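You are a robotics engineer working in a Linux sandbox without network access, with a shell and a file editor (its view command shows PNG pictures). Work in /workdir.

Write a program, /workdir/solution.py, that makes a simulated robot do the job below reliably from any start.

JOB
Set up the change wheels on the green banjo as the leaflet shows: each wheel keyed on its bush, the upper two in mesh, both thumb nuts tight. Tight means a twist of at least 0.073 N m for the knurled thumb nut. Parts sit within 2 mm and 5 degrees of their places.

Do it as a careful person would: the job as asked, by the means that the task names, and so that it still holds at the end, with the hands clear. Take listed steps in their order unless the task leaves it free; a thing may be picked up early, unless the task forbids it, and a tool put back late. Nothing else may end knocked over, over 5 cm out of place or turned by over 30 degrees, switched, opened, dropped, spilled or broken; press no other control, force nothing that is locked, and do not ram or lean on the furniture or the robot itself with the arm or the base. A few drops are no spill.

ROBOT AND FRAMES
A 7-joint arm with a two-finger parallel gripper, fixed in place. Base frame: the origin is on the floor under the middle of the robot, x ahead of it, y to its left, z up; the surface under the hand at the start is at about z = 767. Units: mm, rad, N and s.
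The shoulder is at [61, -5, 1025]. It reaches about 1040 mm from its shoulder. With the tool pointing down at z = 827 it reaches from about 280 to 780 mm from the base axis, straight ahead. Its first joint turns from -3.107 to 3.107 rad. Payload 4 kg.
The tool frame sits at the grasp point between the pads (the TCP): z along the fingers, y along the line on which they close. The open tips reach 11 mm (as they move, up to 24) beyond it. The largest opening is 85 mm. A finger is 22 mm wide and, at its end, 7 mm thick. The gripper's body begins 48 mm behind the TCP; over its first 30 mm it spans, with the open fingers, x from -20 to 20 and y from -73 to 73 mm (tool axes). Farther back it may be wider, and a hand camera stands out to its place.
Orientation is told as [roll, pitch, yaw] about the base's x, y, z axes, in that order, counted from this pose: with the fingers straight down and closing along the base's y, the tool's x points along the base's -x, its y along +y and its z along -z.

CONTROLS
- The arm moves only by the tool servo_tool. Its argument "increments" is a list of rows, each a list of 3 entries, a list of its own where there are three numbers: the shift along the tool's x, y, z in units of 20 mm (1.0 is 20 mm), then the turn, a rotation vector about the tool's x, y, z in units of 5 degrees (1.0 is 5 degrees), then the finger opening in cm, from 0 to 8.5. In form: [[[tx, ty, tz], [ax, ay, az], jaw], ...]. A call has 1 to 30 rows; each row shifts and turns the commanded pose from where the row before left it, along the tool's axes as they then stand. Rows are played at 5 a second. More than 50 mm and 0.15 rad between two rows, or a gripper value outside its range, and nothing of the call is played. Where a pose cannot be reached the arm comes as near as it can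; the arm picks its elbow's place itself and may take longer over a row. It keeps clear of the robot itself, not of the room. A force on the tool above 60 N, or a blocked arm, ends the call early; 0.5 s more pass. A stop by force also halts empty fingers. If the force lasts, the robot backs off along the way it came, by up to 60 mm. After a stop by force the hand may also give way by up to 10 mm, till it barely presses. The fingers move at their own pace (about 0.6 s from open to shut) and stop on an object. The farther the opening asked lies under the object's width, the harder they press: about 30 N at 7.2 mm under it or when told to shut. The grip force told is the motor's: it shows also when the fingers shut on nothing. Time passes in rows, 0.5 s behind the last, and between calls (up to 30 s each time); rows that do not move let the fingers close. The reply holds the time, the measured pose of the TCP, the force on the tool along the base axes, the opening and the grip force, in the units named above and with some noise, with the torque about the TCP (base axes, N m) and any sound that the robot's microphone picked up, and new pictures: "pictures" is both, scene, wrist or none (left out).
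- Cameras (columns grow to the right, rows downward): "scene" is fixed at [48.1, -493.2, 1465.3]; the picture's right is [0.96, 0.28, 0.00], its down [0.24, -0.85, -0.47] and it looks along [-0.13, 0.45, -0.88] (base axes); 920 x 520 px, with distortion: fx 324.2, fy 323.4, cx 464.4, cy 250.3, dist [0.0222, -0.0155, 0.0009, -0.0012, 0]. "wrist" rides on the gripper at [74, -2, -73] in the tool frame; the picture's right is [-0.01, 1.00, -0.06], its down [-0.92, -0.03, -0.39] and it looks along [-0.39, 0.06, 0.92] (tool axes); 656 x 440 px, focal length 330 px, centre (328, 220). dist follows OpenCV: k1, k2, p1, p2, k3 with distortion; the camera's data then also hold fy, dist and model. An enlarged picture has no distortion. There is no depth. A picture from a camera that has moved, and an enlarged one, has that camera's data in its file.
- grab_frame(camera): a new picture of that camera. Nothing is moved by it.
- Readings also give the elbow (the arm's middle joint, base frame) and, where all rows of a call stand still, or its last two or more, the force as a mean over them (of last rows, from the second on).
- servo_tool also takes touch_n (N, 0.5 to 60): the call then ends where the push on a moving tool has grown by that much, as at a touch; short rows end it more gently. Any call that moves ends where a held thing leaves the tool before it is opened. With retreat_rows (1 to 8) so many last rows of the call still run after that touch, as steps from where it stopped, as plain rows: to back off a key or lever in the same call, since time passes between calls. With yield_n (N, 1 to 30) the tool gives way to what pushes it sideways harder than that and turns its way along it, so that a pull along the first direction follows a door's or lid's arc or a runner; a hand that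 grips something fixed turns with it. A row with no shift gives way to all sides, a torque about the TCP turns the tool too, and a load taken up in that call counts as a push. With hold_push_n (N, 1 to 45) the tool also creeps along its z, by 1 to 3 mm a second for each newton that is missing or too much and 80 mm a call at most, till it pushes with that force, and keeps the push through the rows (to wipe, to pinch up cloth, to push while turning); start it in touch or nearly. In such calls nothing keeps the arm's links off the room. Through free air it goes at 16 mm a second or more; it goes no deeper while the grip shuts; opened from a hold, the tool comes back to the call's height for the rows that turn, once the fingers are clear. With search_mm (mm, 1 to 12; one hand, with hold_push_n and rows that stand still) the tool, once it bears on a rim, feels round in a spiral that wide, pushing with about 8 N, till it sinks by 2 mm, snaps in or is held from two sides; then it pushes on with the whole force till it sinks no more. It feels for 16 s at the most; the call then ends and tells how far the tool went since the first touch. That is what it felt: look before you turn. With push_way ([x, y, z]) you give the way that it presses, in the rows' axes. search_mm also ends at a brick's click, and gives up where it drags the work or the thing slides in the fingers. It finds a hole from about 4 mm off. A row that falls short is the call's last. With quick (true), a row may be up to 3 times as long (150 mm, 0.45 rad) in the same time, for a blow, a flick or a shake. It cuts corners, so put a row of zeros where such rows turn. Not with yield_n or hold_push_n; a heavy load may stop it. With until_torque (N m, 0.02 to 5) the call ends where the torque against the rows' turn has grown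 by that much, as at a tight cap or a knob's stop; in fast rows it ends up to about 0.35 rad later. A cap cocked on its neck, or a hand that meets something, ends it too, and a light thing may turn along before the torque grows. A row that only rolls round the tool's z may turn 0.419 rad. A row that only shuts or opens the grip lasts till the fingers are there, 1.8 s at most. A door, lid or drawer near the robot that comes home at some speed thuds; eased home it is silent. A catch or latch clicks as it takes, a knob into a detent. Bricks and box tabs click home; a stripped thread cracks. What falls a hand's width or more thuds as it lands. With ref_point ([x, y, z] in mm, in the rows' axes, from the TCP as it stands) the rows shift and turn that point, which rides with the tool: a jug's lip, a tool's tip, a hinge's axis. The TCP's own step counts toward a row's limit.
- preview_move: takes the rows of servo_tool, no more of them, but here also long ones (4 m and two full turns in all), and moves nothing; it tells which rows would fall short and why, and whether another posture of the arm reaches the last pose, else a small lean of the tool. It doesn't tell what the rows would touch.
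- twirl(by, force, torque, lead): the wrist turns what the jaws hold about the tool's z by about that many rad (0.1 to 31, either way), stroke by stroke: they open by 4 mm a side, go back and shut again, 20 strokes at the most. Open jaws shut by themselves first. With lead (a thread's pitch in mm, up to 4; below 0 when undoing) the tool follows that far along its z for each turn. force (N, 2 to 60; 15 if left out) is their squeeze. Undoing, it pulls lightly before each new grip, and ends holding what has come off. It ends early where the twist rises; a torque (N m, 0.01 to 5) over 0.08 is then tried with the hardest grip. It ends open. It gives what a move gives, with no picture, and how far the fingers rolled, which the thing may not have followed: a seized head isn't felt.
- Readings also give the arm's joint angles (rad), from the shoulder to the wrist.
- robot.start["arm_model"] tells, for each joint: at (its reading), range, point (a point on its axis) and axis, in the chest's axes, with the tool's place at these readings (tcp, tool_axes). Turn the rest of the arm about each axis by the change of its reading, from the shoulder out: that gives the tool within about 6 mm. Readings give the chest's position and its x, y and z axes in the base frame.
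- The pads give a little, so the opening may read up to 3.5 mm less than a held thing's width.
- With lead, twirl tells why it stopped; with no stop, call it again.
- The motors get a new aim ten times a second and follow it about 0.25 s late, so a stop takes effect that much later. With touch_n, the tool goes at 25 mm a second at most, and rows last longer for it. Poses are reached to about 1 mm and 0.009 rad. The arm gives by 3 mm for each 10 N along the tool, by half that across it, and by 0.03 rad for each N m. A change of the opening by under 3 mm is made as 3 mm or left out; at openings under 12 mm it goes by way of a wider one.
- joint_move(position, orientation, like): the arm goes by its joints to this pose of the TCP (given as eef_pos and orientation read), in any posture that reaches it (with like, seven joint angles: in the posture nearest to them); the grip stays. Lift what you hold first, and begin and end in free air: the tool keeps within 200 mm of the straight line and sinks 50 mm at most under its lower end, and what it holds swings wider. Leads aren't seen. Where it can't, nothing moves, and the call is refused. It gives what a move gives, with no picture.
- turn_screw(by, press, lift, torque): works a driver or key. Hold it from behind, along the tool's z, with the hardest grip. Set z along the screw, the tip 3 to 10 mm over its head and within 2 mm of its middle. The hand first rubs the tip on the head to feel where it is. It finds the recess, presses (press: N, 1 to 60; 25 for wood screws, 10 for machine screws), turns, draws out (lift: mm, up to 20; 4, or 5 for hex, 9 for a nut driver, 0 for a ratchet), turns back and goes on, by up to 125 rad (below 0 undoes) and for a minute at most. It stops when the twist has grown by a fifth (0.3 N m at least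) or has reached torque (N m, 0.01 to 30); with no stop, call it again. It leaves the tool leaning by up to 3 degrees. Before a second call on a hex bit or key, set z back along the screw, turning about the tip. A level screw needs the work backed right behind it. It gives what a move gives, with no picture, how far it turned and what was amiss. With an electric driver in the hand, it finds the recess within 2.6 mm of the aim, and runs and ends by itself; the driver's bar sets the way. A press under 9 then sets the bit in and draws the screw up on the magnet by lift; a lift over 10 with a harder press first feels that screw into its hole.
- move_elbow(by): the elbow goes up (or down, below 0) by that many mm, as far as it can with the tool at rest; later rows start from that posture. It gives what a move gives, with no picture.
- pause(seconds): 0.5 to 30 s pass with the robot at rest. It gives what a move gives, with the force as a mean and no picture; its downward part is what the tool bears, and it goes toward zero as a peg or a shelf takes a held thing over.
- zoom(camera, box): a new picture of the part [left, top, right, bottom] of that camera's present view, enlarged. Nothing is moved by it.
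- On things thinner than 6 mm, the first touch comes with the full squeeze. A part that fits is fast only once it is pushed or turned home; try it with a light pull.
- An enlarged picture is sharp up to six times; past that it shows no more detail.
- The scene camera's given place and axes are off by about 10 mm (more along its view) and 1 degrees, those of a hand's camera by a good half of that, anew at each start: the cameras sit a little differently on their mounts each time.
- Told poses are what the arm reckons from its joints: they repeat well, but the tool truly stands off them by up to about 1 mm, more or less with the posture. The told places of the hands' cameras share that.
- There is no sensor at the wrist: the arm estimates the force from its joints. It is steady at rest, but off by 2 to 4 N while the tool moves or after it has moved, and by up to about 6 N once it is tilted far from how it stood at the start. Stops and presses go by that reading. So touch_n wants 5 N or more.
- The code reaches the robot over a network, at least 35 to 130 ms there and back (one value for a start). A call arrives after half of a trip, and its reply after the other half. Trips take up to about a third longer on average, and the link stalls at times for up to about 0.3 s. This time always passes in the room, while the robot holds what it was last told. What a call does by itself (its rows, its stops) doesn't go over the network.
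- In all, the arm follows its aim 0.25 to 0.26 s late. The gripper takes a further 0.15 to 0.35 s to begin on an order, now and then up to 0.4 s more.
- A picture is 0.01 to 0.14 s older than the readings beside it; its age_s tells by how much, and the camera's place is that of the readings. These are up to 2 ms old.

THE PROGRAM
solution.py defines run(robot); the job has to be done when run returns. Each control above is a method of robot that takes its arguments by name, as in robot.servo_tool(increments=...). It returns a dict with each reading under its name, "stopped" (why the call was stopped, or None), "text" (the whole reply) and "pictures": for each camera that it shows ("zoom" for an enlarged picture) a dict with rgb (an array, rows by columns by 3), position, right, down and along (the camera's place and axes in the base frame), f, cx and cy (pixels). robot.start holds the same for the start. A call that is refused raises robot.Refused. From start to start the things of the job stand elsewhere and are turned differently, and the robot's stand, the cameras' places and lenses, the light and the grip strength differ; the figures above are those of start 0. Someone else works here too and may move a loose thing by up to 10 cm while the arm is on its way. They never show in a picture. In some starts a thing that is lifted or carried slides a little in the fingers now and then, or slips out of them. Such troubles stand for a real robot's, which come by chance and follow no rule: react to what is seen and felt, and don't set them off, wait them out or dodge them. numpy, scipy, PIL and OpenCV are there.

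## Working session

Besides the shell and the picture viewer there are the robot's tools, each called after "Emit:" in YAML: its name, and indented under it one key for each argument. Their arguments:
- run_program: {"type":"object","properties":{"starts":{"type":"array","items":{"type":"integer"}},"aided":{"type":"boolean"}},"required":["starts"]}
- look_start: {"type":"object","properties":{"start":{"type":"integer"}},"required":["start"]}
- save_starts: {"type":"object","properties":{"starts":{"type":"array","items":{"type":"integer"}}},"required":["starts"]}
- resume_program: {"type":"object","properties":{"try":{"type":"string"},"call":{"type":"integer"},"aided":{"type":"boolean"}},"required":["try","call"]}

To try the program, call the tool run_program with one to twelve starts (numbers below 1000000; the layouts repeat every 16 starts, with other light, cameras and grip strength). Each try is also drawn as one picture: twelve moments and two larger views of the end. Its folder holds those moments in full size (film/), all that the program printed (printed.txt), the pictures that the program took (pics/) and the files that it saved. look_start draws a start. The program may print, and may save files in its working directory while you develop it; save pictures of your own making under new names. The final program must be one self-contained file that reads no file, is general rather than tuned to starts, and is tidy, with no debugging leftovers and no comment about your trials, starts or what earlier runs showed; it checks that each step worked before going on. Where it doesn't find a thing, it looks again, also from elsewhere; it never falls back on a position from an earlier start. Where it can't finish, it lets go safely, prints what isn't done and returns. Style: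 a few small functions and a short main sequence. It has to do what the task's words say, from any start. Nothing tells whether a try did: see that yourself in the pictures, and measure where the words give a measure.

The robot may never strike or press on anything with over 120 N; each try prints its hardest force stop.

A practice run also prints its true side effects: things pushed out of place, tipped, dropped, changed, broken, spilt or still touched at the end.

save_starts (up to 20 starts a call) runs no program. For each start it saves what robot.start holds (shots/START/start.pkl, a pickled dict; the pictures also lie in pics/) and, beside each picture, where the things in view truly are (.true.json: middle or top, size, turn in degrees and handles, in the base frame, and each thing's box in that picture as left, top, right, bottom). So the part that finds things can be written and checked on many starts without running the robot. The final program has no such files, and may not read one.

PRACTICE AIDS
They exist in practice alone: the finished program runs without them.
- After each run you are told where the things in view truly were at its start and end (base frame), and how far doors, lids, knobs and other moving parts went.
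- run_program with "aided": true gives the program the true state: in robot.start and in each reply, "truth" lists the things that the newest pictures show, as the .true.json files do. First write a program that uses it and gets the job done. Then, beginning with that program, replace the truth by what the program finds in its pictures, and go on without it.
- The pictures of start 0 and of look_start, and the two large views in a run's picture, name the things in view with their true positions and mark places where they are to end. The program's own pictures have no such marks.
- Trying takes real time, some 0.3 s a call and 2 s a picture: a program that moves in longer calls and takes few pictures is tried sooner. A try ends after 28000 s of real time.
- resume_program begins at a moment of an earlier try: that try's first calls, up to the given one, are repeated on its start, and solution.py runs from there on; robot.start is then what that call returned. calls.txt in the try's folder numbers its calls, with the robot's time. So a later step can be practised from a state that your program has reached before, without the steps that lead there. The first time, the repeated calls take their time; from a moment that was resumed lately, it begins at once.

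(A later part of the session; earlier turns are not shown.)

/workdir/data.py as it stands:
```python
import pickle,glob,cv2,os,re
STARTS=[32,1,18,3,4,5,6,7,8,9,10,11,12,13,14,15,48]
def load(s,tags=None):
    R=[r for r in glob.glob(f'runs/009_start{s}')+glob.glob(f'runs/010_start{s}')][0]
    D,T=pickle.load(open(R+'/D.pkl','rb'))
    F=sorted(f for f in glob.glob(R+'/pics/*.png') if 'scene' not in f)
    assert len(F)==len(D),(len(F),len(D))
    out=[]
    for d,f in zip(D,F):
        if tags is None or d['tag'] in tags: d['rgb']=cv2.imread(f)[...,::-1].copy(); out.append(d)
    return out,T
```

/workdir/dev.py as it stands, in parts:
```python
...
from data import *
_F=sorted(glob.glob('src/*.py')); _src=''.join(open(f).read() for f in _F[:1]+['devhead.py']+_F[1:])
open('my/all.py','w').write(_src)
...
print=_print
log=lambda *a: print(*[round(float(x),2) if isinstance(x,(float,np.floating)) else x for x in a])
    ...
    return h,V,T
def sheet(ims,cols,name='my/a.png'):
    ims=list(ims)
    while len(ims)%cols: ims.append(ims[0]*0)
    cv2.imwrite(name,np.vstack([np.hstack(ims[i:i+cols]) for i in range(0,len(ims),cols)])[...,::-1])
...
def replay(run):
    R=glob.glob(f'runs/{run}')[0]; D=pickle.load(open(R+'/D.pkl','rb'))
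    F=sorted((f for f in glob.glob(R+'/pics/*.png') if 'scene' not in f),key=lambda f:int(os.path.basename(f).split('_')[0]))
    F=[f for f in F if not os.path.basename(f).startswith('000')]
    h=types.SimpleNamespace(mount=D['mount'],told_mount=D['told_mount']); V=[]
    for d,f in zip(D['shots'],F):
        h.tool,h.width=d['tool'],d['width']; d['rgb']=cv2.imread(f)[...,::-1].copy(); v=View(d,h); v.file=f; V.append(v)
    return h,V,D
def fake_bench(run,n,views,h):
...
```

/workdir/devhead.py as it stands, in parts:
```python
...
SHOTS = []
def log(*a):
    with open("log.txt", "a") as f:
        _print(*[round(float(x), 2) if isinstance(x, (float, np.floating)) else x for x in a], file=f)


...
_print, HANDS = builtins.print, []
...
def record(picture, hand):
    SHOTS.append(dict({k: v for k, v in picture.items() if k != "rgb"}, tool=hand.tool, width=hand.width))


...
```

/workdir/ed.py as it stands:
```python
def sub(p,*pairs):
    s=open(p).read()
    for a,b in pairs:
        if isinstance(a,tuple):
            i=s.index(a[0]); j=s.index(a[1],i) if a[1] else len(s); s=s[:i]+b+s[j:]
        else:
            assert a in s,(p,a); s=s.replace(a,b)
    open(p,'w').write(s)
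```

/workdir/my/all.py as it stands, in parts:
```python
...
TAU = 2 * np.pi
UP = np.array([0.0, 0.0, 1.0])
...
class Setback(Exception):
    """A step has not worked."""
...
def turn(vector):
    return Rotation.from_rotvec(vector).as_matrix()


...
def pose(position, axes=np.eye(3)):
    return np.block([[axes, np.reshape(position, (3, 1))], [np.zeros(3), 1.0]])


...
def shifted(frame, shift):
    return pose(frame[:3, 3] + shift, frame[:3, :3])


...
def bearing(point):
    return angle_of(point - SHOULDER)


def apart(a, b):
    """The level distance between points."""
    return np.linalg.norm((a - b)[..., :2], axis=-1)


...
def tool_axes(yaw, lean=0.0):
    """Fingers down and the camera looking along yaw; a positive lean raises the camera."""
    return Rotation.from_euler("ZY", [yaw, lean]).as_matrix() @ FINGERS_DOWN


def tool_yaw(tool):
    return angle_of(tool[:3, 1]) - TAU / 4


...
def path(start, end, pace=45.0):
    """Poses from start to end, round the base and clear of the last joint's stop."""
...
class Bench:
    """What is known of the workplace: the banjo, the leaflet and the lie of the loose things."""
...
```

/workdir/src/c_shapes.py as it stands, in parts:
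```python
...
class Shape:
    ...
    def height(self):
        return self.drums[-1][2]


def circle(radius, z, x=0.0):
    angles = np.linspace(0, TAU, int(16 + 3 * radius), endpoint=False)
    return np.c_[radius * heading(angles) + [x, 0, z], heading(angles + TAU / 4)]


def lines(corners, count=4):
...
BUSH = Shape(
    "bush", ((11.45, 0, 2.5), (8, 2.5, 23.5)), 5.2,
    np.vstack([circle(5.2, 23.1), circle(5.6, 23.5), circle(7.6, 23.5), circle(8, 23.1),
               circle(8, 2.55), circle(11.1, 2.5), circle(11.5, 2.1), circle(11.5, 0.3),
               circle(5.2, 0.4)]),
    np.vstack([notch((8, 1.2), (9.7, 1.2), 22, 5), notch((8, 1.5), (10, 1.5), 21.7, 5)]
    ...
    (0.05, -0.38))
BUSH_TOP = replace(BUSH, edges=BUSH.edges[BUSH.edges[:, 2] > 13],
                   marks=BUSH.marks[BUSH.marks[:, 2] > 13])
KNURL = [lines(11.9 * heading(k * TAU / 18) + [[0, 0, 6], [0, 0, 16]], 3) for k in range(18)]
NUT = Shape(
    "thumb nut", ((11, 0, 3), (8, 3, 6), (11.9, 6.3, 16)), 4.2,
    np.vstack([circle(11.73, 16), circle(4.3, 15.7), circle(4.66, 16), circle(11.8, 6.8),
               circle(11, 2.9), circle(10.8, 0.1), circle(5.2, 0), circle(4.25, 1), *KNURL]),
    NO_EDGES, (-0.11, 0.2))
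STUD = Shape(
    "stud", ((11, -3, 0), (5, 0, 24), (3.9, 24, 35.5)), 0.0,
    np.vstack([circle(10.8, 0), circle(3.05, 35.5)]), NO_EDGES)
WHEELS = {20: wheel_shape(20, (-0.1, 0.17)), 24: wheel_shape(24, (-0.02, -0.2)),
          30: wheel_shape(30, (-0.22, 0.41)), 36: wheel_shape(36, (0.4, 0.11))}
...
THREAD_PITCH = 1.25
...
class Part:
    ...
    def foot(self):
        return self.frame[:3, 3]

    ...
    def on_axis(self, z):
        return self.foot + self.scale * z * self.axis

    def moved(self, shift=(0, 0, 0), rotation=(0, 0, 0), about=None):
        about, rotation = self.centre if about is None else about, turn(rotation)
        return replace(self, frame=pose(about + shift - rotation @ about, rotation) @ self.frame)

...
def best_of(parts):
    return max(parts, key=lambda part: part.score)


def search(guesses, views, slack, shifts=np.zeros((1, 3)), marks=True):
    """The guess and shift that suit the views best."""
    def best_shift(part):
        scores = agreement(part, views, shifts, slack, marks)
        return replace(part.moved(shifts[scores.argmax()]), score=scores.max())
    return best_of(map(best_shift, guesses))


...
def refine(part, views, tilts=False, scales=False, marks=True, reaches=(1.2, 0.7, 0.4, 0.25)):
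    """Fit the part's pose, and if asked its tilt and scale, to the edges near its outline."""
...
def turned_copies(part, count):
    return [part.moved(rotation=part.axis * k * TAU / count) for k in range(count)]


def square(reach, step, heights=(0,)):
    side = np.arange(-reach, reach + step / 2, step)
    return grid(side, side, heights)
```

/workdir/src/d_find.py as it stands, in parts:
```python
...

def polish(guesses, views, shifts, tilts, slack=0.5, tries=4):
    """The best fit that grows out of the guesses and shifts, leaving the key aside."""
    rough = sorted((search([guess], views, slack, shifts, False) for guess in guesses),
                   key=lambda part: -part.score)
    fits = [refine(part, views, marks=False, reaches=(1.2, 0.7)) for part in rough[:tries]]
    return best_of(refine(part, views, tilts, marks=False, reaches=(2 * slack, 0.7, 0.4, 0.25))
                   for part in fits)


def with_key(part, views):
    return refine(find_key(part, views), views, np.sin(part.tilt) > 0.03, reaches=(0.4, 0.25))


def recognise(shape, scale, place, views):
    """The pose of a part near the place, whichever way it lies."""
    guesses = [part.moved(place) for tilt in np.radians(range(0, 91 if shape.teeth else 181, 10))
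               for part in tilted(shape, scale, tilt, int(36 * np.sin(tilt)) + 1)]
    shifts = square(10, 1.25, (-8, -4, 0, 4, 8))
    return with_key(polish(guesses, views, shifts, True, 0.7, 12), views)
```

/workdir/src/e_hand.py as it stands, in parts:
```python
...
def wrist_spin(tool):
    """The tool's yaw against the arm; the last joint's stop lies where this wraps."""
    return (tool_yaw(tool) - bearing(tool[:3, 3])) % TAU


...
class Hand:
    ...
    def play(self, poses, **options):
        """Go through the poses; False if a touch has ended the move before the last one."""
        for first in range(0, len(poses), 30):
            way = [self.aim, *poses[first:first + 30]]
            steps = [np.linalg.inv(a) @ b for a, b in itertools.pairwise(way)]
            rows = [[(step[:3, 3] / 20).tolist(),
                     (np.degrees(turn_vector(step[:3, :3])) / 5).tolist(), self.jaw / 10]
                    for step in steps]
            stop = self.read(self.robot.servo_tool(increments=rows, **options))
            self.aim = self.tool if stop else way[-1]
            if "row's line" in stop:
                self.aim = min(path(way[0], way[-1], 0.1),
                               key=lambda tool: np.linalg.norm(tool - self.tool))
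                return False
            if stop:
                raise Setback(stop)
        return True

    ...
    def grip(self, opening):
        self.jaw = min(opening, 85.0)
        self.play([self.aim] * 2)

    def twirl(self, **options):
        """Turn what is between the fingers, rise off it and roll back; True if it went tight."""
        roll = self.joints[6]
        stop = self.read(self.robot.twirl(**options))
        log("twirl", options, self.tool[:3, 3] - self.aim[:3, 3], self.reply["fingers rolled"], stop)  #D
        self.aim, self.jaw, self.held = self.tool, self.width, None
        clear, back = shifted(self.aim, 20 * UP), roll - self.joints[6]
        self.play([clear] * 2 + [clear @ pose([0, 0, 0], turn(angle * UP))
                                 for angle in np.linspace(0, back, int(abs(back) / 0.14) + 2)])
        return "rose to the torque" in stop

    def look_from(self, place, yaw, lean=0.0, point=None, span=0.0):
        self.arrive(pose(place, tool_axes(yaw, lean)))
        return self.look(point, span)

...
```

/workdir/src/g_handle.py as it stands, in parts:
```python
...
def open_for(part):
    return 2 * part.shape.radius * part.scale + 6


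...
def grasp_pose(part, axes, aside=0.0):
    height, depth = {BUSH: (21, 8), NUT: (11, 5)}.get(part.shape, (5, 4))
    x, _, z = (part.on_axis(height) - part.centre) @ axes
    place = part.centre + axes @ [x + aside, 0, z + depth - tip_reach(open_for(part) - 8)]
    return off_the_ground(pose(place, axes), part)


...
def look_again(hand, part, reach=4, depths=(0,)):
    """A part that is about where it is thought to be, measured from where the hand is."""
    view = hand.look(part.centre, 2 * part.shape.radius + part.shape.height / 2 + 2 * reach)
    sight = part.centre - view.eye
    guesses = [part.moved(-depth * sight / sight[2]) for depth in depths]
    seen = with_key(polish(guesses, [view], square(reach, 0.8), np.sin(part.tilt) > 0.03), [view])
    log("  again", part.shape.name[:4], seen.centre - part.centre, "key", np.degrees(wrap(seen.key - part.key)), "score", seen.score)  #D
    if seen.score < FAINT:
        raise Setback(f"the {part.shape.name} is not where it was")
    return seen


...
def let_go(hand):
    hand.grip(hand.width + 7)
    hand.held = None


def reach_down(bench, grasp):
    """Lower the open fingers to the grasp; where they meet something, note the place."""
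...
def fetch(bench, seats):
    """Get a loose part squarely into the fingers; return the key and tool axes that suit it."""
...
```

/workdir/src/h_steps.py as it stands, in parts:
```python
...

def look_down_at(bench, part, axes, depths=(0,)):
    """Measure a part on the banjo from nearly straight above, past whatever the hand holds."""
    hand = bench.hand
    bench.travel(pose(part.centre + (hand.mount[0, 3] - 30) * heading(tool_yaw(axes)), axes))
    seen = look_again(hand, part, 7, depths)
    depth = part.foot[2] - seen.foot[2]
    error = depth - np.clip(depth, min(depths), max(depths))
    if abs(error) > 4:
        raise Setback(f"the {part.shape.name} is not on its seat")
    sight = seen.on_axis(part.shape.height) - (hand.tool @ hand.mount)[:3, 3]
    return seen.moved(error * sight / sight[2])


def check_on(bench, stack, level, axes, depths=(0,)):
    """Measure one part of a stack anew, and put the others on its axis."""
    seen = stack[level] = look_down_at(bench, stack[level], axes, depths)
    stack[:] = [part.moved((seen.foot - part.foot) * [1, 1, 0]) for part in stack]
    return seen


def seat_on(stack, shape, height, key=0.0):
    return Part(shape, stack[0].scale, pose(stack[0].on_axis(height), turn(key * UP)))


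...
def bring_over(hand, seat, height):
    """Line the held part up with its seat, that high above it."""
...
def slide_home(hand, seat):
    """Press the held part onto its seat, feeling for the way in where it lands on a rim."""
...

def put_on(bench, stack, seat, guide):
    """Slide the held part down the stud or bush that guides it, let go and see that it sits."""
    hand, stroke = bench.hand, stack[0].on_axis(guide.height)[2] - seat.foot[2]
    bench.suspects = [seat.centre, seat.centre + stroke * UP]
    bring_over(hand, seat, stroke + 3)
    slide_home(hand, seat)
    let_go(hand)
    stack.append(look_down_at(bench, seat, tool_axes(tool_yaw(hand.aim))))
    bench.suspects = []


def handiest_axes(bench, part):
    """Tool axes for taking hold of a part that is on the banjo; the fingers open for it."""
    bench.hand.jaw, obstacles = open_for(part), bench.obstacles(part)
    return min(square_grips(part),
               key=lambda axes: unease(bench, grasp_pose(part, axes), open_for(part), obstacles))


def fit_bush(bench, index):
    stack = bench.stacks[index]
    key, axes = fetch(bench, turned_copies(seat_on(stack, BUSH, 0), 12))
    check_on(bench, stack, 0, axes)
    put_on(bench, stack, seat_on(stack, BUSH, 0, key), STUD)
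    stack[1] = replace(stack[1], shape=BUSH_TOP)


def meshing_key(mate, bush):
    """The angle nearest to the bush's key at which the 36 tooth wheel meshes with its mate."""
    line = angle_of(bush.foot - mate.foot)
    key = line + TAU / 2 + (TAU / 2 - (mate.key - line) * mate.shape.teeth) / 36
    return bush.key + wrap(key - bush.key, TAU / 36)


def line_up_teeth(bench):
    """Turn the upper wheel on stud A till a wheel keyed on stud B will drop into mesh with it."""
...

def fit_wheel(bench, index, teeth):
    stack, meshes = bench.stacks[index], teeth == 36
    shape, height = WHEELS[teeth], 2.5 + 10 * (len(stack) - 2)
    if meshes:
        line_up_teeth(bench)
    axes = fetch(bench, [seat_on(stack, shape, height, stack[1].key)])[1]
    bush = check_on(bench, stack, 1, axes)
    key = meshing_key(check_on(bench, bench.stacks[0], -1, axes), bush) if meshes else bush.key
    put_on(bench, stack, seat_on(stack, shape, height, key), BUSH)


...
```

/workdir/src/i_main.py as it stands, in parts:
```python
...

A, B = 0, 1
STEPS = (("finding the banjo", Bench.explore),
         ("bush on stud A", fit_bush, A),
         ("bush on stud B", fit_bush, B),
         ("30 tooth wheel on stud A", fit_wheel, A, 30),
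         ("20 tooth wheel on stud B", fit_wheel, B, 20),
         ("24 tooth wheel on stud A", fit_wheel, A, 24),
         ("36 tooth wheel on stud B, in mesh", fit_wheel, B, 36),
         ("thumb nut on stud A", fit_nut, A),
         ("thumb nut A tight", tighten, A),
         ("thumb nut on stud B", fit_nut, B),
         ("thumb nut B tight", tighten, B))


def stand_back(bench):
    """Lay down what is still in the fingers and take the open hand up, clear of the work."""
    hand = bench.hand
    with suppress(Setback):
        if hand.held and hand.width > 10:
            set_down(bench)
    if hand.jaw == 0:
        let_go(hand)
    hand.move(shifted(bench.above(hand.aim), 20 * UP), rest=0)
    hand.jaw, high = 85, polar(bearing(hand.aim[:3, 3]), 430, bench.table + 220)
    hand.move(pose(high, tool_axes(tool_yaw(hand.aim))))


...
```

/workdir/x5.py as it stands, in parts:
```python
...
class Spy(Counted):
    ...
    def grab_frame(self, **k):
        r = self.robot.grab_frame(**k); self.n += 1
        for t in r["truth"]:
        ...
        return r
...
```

```bash
cd /workdir && for s in 5 6 7; do echo S$s; sed -n '/===== thumb nut on stud A/,$p' runs/025_start$s/log.txt | grep -v "^grasp\|^examine\|set down\|held\|over" | cut -c1-260 | head -$((s==5?26:22)); done
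```

```text
S5
===== thumb nut on stud A 481.5 58.25 call 287
  again thum [ 0.54 -0.69  2.05] key -0.25 score 0.66
  again 24 t [ 0.19 -0.02  1.38] key -0.07 score 0.81
slide [-0.18 -0.07  0.58] [2.0, 0.2, -5.0]
  again thum [-0.42 -0.41  0.39] key 0.49 score 0.69
===== thumb nut A tight 519.8 65.9 call 309
  again thum [-0.02  0.12  0.42] key 0.3 score 0.71
nut left 9.88
twirl {'by': 20, 'force': 20, 'torque': 0.06, 'lead': np.float64(1.3134470219171939)} [-0.85  0.01 -1.43] 16.23 
   ! ft_force: [1.2, 1.0, 0.7] | ft_torque: [-0.16, 0.23, -0.23] | out of reach, approached as far as the arm can: row 7 (row 7: joint 7 at its end (1 is at the shoulder); short by 0.0 mm and 0.122 rad)
##### Setback at thumb nut A tight: out of reach t 591.0 call 315
  again thum [-0.62 -0.22 -3.14] key 0.04 score 0.73
nut left 6.74
twirl {'by': 20, 'force': 20, 'torque': 0.06, 'lead': np.float64(1.3134470219171939)} [-0.63  0.43 -3.2 ] 16.23 
   ! ft_force: [0.3, 0.2, 1.5] | ft_torque: [-0.14, -0.04, -0.15] | out of reach, approached as far as the arm can: row 7 (row 7: joint 6, 7 at its end (1 is at the shoulder); short by 0.0 mm and 0.087 rad)
##### Setback at thumb nut A tight: out of reach t 721.9 call 369
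  again thum [-0.32  0.38 -3.34] key -0.91 score 0.7
nut left 3.4
twirl {'by': 20, 'force': 20, 'torque': 0.06, 'lead': np.float64(1.3134470219171939)} [-0.21  0.85 -0.95] 6.14 the twist at the wrist rose to the torque asked for
   ! ft_force: [0.1, -0.2, 0.0] | ft_torque: [-0.04, -0.08, -0.05] | out of reach, approached as far as the arm can: row 4 (row 4: joint 6, 7 at its end (1 is at the shoulder); short by 2.0 mm and 0.087 rad)
##### Setback at thumb nut A tight: out of reach t 823.6 call 424
  again thum [ 0.3   1.   -1.42] key -1.52 score 0.71
nut left 1.98
twirl {'by': 20, 'force': 20, 'torque': 0.06, 'lead': np.float64(1.3134470219171939)} [-0.01  0.66  0.57] 0.02 the twist at the wrist rose to the torque asked for
  again thum [-0.17  0.43  0.  ] key 0.47 score 0.67
nut left 1.98
S6
===== thumb nut on stud A 1261.0 185.74 call 779
  again thum [-0.35 -0.39 -0.02] key 1.15 score 0.64
  again 24 t [ 0.07 -0.47  0.31] key 0.05 score 0.85
slide [-0.2  -0.28 -0.98] [-1.5, 1.6, 4.4]
  again thum [-0.37  0.3  -0.75] key 0.25 score 0.68
===== thumb nut A tight 1301.0 189.96 call 802
  again thum [-0.37  0.19 -1.21] key 0.42 score 0.73
nut left 7.43
twirl {'by': 20, 'force': 20, 'torque': 0.06, 'lead': np.float64(1.2001089768026088)} [ 0.08 -0.03 -3.4 ] 15.88 
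   ! ft_force: [-2.1, 0.5, 1.5] | ft_torque: [-0.3, -0.25, 0.15] | out of reach, approached as far as the arm can: row 7 (row 7: joint 7 at its end (1 is at the shoulder); short by 0.0 mm and 0.087 rad)
##### Setback at thumb nut A tight: out of reach t 1372.8 call 809
  again thum [ 0.04 -0.56 -2.67] key -1.99 score 0.73
nut left 4.76
twirl {'by': 20, 'force': 20, 'torque': 0.06, 'lead': np.float64(1.2001089768026088)} [ 1.84 -0.67 -3.13] 15.88 
   ! ft_force: [-0.9, 0.5, 0.9] | ft_torque: [-0.06, -0.1, -0.01] | out of reach, approached as far as the arm can: row 7 (row 7: joint 7 at its end (1 is at the shoulder); short by 2.0 mm and 0.07 rad)
##### Setback at thumb nut A tight: out of reach t 1503.7 call 863
  again thum [ 0.32 -0.02 -2.8 ] key 0.18 score 0.68
nut left 1.96
twirl {'by': 20, 'force': 20, 'torque': 0.06, 'lead': np.float64(1.2001089768026088)} [ 0.52  1.14 -1.43] 5.79 the twist at the wrist rose to the torque asked for
  again thum [-0.19  0.2  -1.54] key 0.82 score 0.66
nut left 0.43
twirl {'by': 0.3, 'force': 20, 'torque': 0.10219999999999999, 'lead': np.float64(1.2001089768026088)} [0.51 0.15 0.01] 0.04 the twist at the wrist rose to the torque asked for
S7
===== thumb nut on stud A 475.0 57.77 call 289
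  again thum [0.19 0.13 0.02] key 0.13 score 0.61
  again 24 t [ 0.27 -0.09  1.43] key 0.01 score 0.88
slide [ 0.65  0.01 -0.03] [0.7, 1.2, 3.7]
  again thum [ 0.05 -0.14  0.12] key -0.45 score 0.72
===== thumb nut A tight 510.3 64.56 call 311
  again thum [ 0.01 -0.24  0.4 ] key -0.29 score 0.76
nut left 9.83
twirl {'by': 20, 'force': 20, 'torque': 0.06, 'lead': np.float64(1.310108286562185)} [ 0.18  1.23 -2.51] 15.88 
   ! ft_force: [0.5, 0.7, -0.9] | ft_torque: [-0.12, 0.14, 0.06] | out of reach, approached as far as the arm can: row 7 (row 7: joint 6, 7 at its end (1 is at the shoulder); short by 2.0 mm and 0.07 rad)
##### Setback at thumb nut A tight: out of reach t 581.4 call 317
  again thum [ 0.49  0.52 -3.43] key -0.4 score 0.71
nut left 6.41
twirl {'by': 20, 'force': 20, 'torque': 0.06, 'lead': np.float64(1.310108286562185)} [-0.71 -0.49 -2.48] 15.71 
   ! ft_force: [-0.4, 1.1, -1.8] | ft_torque: [-0.15, -0.05, 0.02] | out of reach, approached as far as the arm can: row 8 (row 8: joint 7 at its end (1 is at the shoulder); short by 0.0 mm and 0.052 rad)
##### Setback at thumb nut A tight: out of reach t 712.6 call 371
  again thum [-0.41 -0.62 -3.44] key 1.2 score 0.68
nut left 2.96
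twirl {'by': 20, 'force': 20, 'torque': 0.06, 'lead': np.float64(1.310108286562185)} [-0.5  -0.07 -1.24] 5.62 the twist at the wrist rose to the torque asked for
   ! ft_force: [0.3, 0.5, -1.1] | ft_torque: [-0.07, 0.05, -0.07] | out of reach, approached as far as the arm can: row 6 (row 6: joint 6, 7 at its end (1 is at the shoulder); short by 2.0 mm and 0.122 rad)
##### Setback at thumb nut A tight: out of reach t 812.6 call 426
  again thum [-0.46 -0.21 -1.12] key -0.61 score 0.67
```

```bash
cd /workdir && for s in 0 6; do echo S$s; sed -n '/===== 20 tooth/,$p' runs/025_start$s/log.txt | cut -c1-220 | head -20; done; grep -n -B2 -A3 twirl runs/025_start7/calls.txt | cut -c1-200 | head -20
```

```text
S0
===== 20 tooth wheel on stud B 287.9 40.75 call 186
examine 20 tooth wheel [705.11 185.88 784.86] [ 0.06 -0.11 -0.51] tilt 0.92 score 0.93
grasp 20 tooth wheel spin 3.09 lean [ 0.01 -0.01] at [ 3.99  0.01 20.59] room 12.67 cost 2.92
  again 20 t [ 0.88 -0.04  1.66] key -0.22 score 0.93
grasp 20 tooth wheel spin 0.57 lean [-0.02  0.  ] at [-3.98 -0.   20.54] room 3.81 cost 2.32
  again 20 t [-0.86 -0.17 -0.91] key 0.21 score 0.99
grasp 20 tooth wheel spin 3.09 lean [ 0.01 -0.01] at [ 3.99  0.01 20.59] room 12.68 cost 2.96
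  again 20 t [0.89 0.33 0.92] key -0.2 score 0.93
grasp 20 tooth wheel spin 3.08 lean [ 0.01 -0.01] at [ 3.99  0.01 20.59] room 13.61 cost 2.46
  held [ 5.19  0.01 21.93] [-0.14  0.23  0.79] tilt [ 0.44 -0.83] key 0.08 score 0.81 w 33.6
  again bush [-0.42  0.04  1.8 ] key -1.61 score 0.75
  held [ 5.16 -0.   21.95] [-0.03 -0.01  0.02] tilt [ 0.48 -0.69] key -0.0 score 0.96 w 33.6
  over [-0.62  0.09 -0.04] [ 0.11 -0.07  0.19]
slide [-1.02 -0.31  0.81] [-1.1, 1.4, 1.5]
  again 20 t [ 2.07 -0.68  0.81] key 1.48 score 0.31
##### Setback at 20 tooth wheel on stud B: the 20 tooth wheel is not where it was t 341.9 call 212
examine 20 tooth wheel [597.01  98.43 796.38] [-0.46 -0.07  0.3 ] tilt 1.53 score 0.5
examine 20 tooth wheel [597.01  98.43 818.03] [ 5.54 -2.11 -2.8 ] tilt 70.79 score 0.2
examine 20 tooth wheel [554.81  77.43 807.36] [ 0.72  0.46 -0.56] tilt 6.74 score 0.19
examine 20 tooth wheel [ 622.06 -305.82  777.36] [-4.04  2.61  9.08] tilt 39.41 score 0.16
S6
===== 20 tooth wheel on stud B 292.1 40.98 call 187
examine 20 tooth wheel [ 500.98 -455.71  701.51] [ 0.3   0.7  -0.18] tilt 0.15 score 0.89
grasp 20 tooth wheel spin 1.33 lean [0. 0.] at [-0.   -0.   21.03] room 8.72 cost 4.47
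  again 20 t [ 0.11 -0.31 -0.12] key 0.03 score 0.98
grasp 20 tooth wheel spin 1.33 lean [0. 0.] at [-0.   -0.   21.03] room 8.54 cost 4.43
  held [-0.17  0.37 21.58] [-0.21 -0.05  0.19] tilt [-0.28  0.17] key 0.1 score 0.81 w 31.2
set down [ 242.17 -434.05  685.31] 1.2 (np.float64(-0.004826562166261095), 0) 34.71
examine 20 tooth wheel [ 242.8  -432.56  689.62] [-0.18 -1.86  0.2 ] tilt 0.39 score 0.9
grasp 20 tooth wheel spin 2.77 lean [0.   0.01] at [-0.   -0.01 21.04] room 35.87 cost 0.5
  again 20 t [-0.42  0.62  0.18] key 0.09 score 0.92
grasp 20 tooth wheel spin 2.77 lean [0.   0.01] at [-0.   -0.01 21.04] room 36.33 cost 0.04
  held [ 0.06  0.24 22.19] [0.5  0.5  0.49] tilt [0.24 0.53] key 0.03 score 0.82 w 31.2
  again bush [-0.09  0.04  0.42] key 0.18 score 0.73
  held [-0.07  0.24 22.33] [-0.13 -0.    0.14] tilt [0.32 0.24] key 0.07 score 0.73 w 31.2
  over [ 0.34 -0.09 -0.28] [-0.28 -0.04  0.08]
slide [ 0.14 -0.79 -0.12] [-1.7, -0.7, 2.8]
  again 20 t [-0.57  1.43  2.36] key 116.14 score 0.3
##### Setback at 20 tooth wheel on stud B: the 20 tooth wheel is not where it was t 367.0 call 227
examine 20 tooth wheel [ 412.81 -532.94  712.2 ] [0.37 0.06 0.45] tilt 1.2 score 0.5
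examine 20 tooth wheel [ 412.81 -532.94  732.36] [  5.57  -8.68 -13.54] tilt 57.36 score 0.21
314-314 514.3 s servo_tool
315-315 515.6 s servo_tool
316:316 578.4 s twirl
317-317 581.4 s servo_tool
318-318 582.3 s servo_tool
319-319 584.1 s servo_tool
--
368-368 645.2 s servo_tool
369-369 646.7 s servo_tool
370:370 709.9 s twirl
371-371 712.6 s servo_tool
372-372 713.4 s servo_tool
373-373 715.4 s servo_tool
--
422-422 774.7 s servo_tool
423-423 776.5 s servo_tool
424:424 806.7 s twirl
425-425 810.1 s servo_tool
426-426 812.6 s servo_tool
427-427 813.5 s servo_tool
```

```bash
cd /workdir && cat > vc.py <<'EOF'
import sys,glob,os,cv2,numpy as np
# vc.py scale run:call,call ...   (calls may be ranges a-b)
sc=float(sys.argv[1]); ims=[]
for a in sys.argv[2:]:
    run,cs=a.split(':'); R=glob.glob(f'runs/{run.replace("s","_start")}')[0]
    F={int(os.path.basename(f).split('_')[0]):f for f in glob.glob(R+'/pics/*.png') if 'scene' not in f}
    for c in cs.split(','):
        lo,hi=map(int,(c.split('-')*2)[:2]) if '-' in c else (int(c),int(c))
        for k in sorted(F):
            if lo<=k<=hi:
                im=cv2.resize(cv2.imread(F[k]),(int(656*sc),int(440*sc)),interpolation=cv2.INTER_AREA)
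                cv2.putText(im,f'{run}:{k}',(3,14),0,.5,(0,255,255),1); ims.append(im)
n=min(len(ims),max(1,int(2.05/sc)))
while len(ims)%n: ims.append(ims[0]*0)
cv2.imwrite('my/a.png',np.vstack([np.hstack(ims[i:i+n]) for i in range(0,len(ims),n)]))
EOF
python vc.py .5 025s0:204-213 025s6:227; grep "joint angles" -m1 runs/025_start7/log.txt; grep -n "again 20" runs/025_start[57]/log.txt
```

```text
runs/025_start5/log.txt:48:  again 20 t [-0.05 -0.17  0.49] key -0.13 score 0.98
runs/025_start5/log.txt:54:  again 20 t [ 0.67 -1.07  1.86] key 0.07 score 0.75
runs/025_start5/log.txt:61:  again 20 t [ 0.43 -0.31  1.75] key -72.04 score 0.52
runs/025_start7/log.txt:48:  again 20 t [-0.28 -0.03  0.47] key 0.06 score 0.9
runs/025_start7/log.txt:54:  again 20 t [ 0.45 -0.04  0.52] key 0.12 score 1.02
runs/025_start7/log.txt:61:  again 20 t [-0.47  0.12  1.4 ] key 0.03 score 0.62
```

View /workdir/my/a.png

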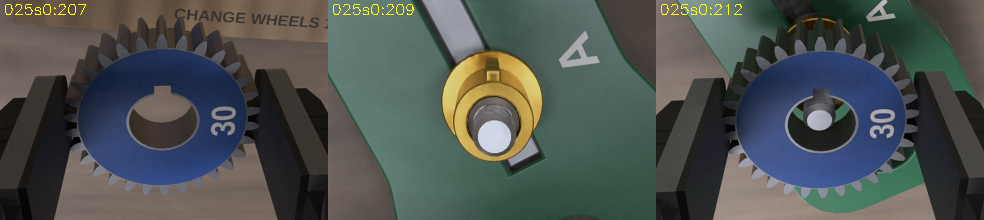

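```bash
cd /workdir && python - <<'EOF'
from ed import sub
sub('vc.py',("    for c in cs","    F=dict(enumerate(F[k] for k in sorted(F) if k))\n    for c in cs"))
sub('devhead.py',("_print(*[round","_print(f'{len(SHOTS)-1}:', *[round"))
EOF
for s in 0 6; do sed -n '1,/Setback at 20/p' runs/025_start$s/log.txt | awk '/^examine/{n+=2} /^  again|^  held/{n++} END{print n}'; ls runs/025_start$s/pics | grep -v "^000" | grep -n -m1 zoom; done
```

```text
30
97:1029_zoom.json
32
67:1006_zoom.json
```

```bash
cd /workdir && cat > t15.py <<'EOF'
from dev import *
ims=[]
for s,n in ((0,30),(6,32)):
    h,V,D=replay(f'025_start{s}'); z=[i for i,v in enumerate(V) if 'zoom' in v.file][0]; i=z+8+n-1; print(i)
    ims+=[V[i].rgb]
sheet(ims,2)
EOF
python t15.py
```

```text
81
83
```

View /workdir/my/a.png

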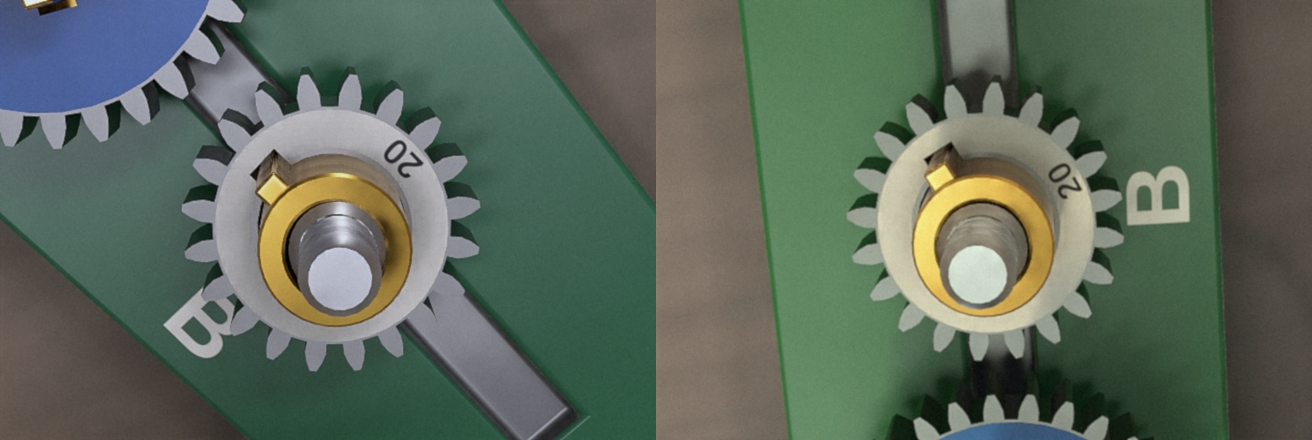

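```bash
cd /workdir
cat > e1.py <<'EOF'
from ed import sub
sub('src/c_shapes.py',
(("BUSH_TOP = ","KNURL = ["),""),
("""        return self.drums[-1][2]
""","""        return self.drums[-1][2]

    def mounted(self):
        \"\"\"The shape with only those edges that the other parts on its stud leave in sight.\"\"\"
        def bare(edges):
            return edges[np.hypot(*edges[:, :2].T) > 11 if self.teeth else edges[:, 2] > 13]
        return replace(self, edges=bare(self.edges), marks=bare(self.marks))
"""))
sub('src/d_find.py',
(("def polish(","def with_key"),'''def polish(guesses, views, shifts, tilts, slack=0.5, tries=4, marks=False):
    """The best fit that grows out of the guesses and shifts."""
    rough = sorted((search([guess], views, slack, shifts, marks) for guess in guesses),
                   key=lambda part: -part.score)
    fits = [refine(part, views, marks=marks, reaches=(1.2, 0.7)) for part in rough[:tries]]
    return best_of(refine(part, views, tilts, marks=marks, reaches=(2 * slack, 0.7, 0.4, 0.25))
                   for part in fits)


'''))
sub('src/g_handle.py',
("{BUSH: (21, 8), NUT: (11, 5)}.get(part.shape, (5, 4))","{BUSH.name: (21, 8), NUT.name: (11, 5)}.get(part.shape.name, (5, 4))"),
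(("    sight = part.centre - view.eye","    log(\"  again"),"    seen = refind(part, view, reach, depths)\n"))
sub('src/d_find.py',("def recognise(",'''def refind(part, view, reach, depths):
    """The pose of a part that has shifted by up to reach, and sunk by about one of the depths."""
    sight, teeth = part.centre - view.eye, part.shape.teeth
    copies = turned_copies(part, 6 * teeth)[:6] if teeth else [part]
    guesses = [copy.moved(-depth * sight / sight[2]) for depth in depths for copy in copies]
    fit = polish(guesses, [view], square(reach, 0.6), np.sin(part.tilt) > 0.03, 0.4, 4, teeth > 0)
    return with_key(fit, [view])


def recognise('''))
sub('src/e_hand.py',
(("    def twirl(","    def look_from"),'''    def roll(self, angle, rows, lead=0.0, **options):
        """Turn about the tool's axis in even steps, going on by lead for each full turn."""
        return self.play([self.aim @ pose(lead * part / TAU * UP, turn(part * UP))
                          for part in np.linspace(0, angle, rows + 1)[1:]], **options)

'''),
("""            if stop:
                raise Setback(stop)
""","""            if "rose to the torque" in stop:
                return False
            if stop:
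                raise Setback(stop)
"""),
("False if a touch has ended","False if a touch or a twist has ended"))
sub('src/h_steps.py',
(("def put_on(","def handiest"),""),
(("def fit_bush(","def meshing_key"),""),
(("def fit_wheel(",None),'''def confirm(bench, stack, seat):
    """See that the part sits in its seat."""
    seat = replace(seat, shape=seat.shape.mounted())
    stack.append(look_down_at(bench, seat, tool_axes(tool_yaw(bench.hand.aim))))
    bench.suspects = []


def fit(bench, index, shape, height):
    """Fetch a part and slide it down to that height above the stud's collar."""
    hand, stack, meshes = bench.hand, bench.stacks[index], shape is WHEELS[36]
    seat = seat_on(stack, shape, height, stack[:2][-1].key)
    if bench.suspects:
        with suppress(Setback):
            return confirm(bench, stack, seat)
    if meshes:
        line_up_teeth(bench)
    key, axes = fetch(bench, [seat] if shape.teeth else turned_copies(seat, 12))
    if shape.teeth:
        bush = check_on(bench, stack, 1, axes)
        key = meshing_key(check_on(bench, bench.stacks[A], -1, axes), bush) if meshes else bush.key
    else:
        check_on(bench, stack, -1, axes)
    seat = seat_on(stack, shape, height, key)
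    stroke = ((BUSH if shape.teeth else STUD).height - height) * bench.scale
    bench.suspects = [seat.centre + stroke * UP]
    bring_over(hand, seat, stroke + 3)
    slide_home(hand, seat)
    let_go(hand)
    return confirm(bench, stack, seat)


def stroke(hand, lead, angle, rows, torque):
    """Turn the nut once and let go again; True if its twist has risen to the torque."""
    hand.roll(wrist_spin(hand.aim) - (TAU + angle) / 2, 12)
    hand.grip(0)
    free = hand.roll(angle, rows, lead, until_torque=torque)
    log("stroke", angle, torque, free, hand.width, hand.reply["ft_force"], hand.joints[2], spy(hand))  #D
    hand.grip(hand.width + 7)
    return not free


def tighten(bench, index):
    """Run the nut down till it is snug, then give it more than the twist that is asked for."""
    hand, stack, lead = bench.hand, bench.stacks[index], THREAD_PITCH * bench.scale
    axes = tool_axes(bearing(stack[0].foot) + TAU / 2)
    hand.jaw = open_for(stack[-1])
    nut = check_on(bench, stack, -1, axes, (-2, 1, 4, 7))
    reach_down(bench, shifted(grasp_pose(nut, axes), 2 * UP))
    home = hand.aim[2, 3] - nut.foot[2] + stack[0].on_axis(BUSH.height)[2]
    for _ in range(30):
        if stroke(hand, lead, 4.2 if hand.aim[2, 3] > home + 4 else 1.5, 30, 0.06):
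            break
    experiment(hand, lead, index)  #D
    nut = check_on(bench, stack, -1, axes, (-2, 1, 4, 7, 10))
    log("nut left", nut.foot[2] - stack[0].on_axis(BUSH.height)[2])  #D


'''),
("def look_down_at","A, B = 0, 1  # the studs\n\n\ndef look_down_at"))
sub('src/i_main.py',
(("A, B = 0, 1","def stand_back"),'''STEPS = (("finding the banjo", Bench.explore),
         ("bush on stud A", fit, A, BUSH, 0),
         ("bush on stud B", fit, B, BUSH, 0),
         ("30 tooth wheel on stud A", fit, A, WHEELS[30], 2.5),
         ("20 tooth wheel on stud B", fit, B, WHEELS[20], 2.5),
         ("24 tooth wheel on stud A", fit, A, WHEELS[24], 12.5),
         ("36 tooth wheel on stud B, in mesh", fit, B, WHEELS[36], 12.5),
         ("thumb nut on stud A", fit, A, NUT, 32),
         ("thumb nut A tight", tighten, A),
         ("thumb nut on stud B", fit, B, NUT, 32),
         ("thumb nut B tight", tighten, B))


'''))
open('devhead.py','a').write('''def spy(hand):
    if "truth" not in hand.reply:
        return ""
    r = hand.robot.grab_frame(camera="wrist"); record(r["pictures"]["wrist"], hand)
    return [(t["centre"], t["yaw"]) for t in r["truth"] if "banjo" in t["name"] or "thumb" in t["name"] and apart(np.array(t["centre"]), hand.tool[:3, 3]) < 10]


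def experiment(hand, lead, index):
    if index == 0:
        for torque in (0.06, 0.08, 0.1, 0.12, 0.15):
            stroke(hand, lead, 0.12, 15, torque)
        return
    mean = lambda: np.mean([hand.robot.pause(seconds=0.5)["ft_torque"][2] for _ in range(25)])
    log("open", mean()); hand.grip(0)
    for k in range(10):
        log("deg", 1.5 * k, "%.3f" % mean(), spy(hand)); hand.roll(np.radians(1.5), 3)
    hand.grip(hand.width + 7)


''')
EOF
python e1.py; python build.py x3.py; cat > t15.py <<'EOF'
from dev import *
import time
for s,i,c in ((0,81,[596,97,797]),(6,83,[413,-533,712])):
    h,V,D=replay(f'025_start{s}'); n=sorted(int(f.split('state')[1][:-4]) for f in glob.glob(f'runs/025_start{s}/state*'))[1]
    b=fake_bench(f'025_start{s}',n,V[:1],h)
    for k in range(3):
        t0=time.time(); p=seat_on(b.stacks[1],WHEELS[20].mounted(),2.5,k).moved([k,-k,0]); q=refind(p,V[i],7,(0,)); print(q.centre,q.score,np.degrees(q.key)%18,time.time()-t0)
EOF
python t15.py
```

```text
1437 lines
[596.43  98.39 797.83] 0.8367525060752198 11.180957530852538 0.3851749897003174
[596.44  98.39 797.83] 0.8345473782046016 11.183597421998819 0.33560752868652344
[596.43  98.4  797.84] 0.8342605217741267 11.189431493815235 0.3186492919921875
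[ 413.09 -533.39  712.57] 0.8904406863587558 5.054817968073536 0.37195563316345215
[ 413.09 -533.4   712.6 ] 0.8938904008130899 5.053061060569519 0.3216867446899414
[ 413.09 -533.4   712.6 ] 0.8909496778497044 5.048009752117906 0.32070112228393555
```

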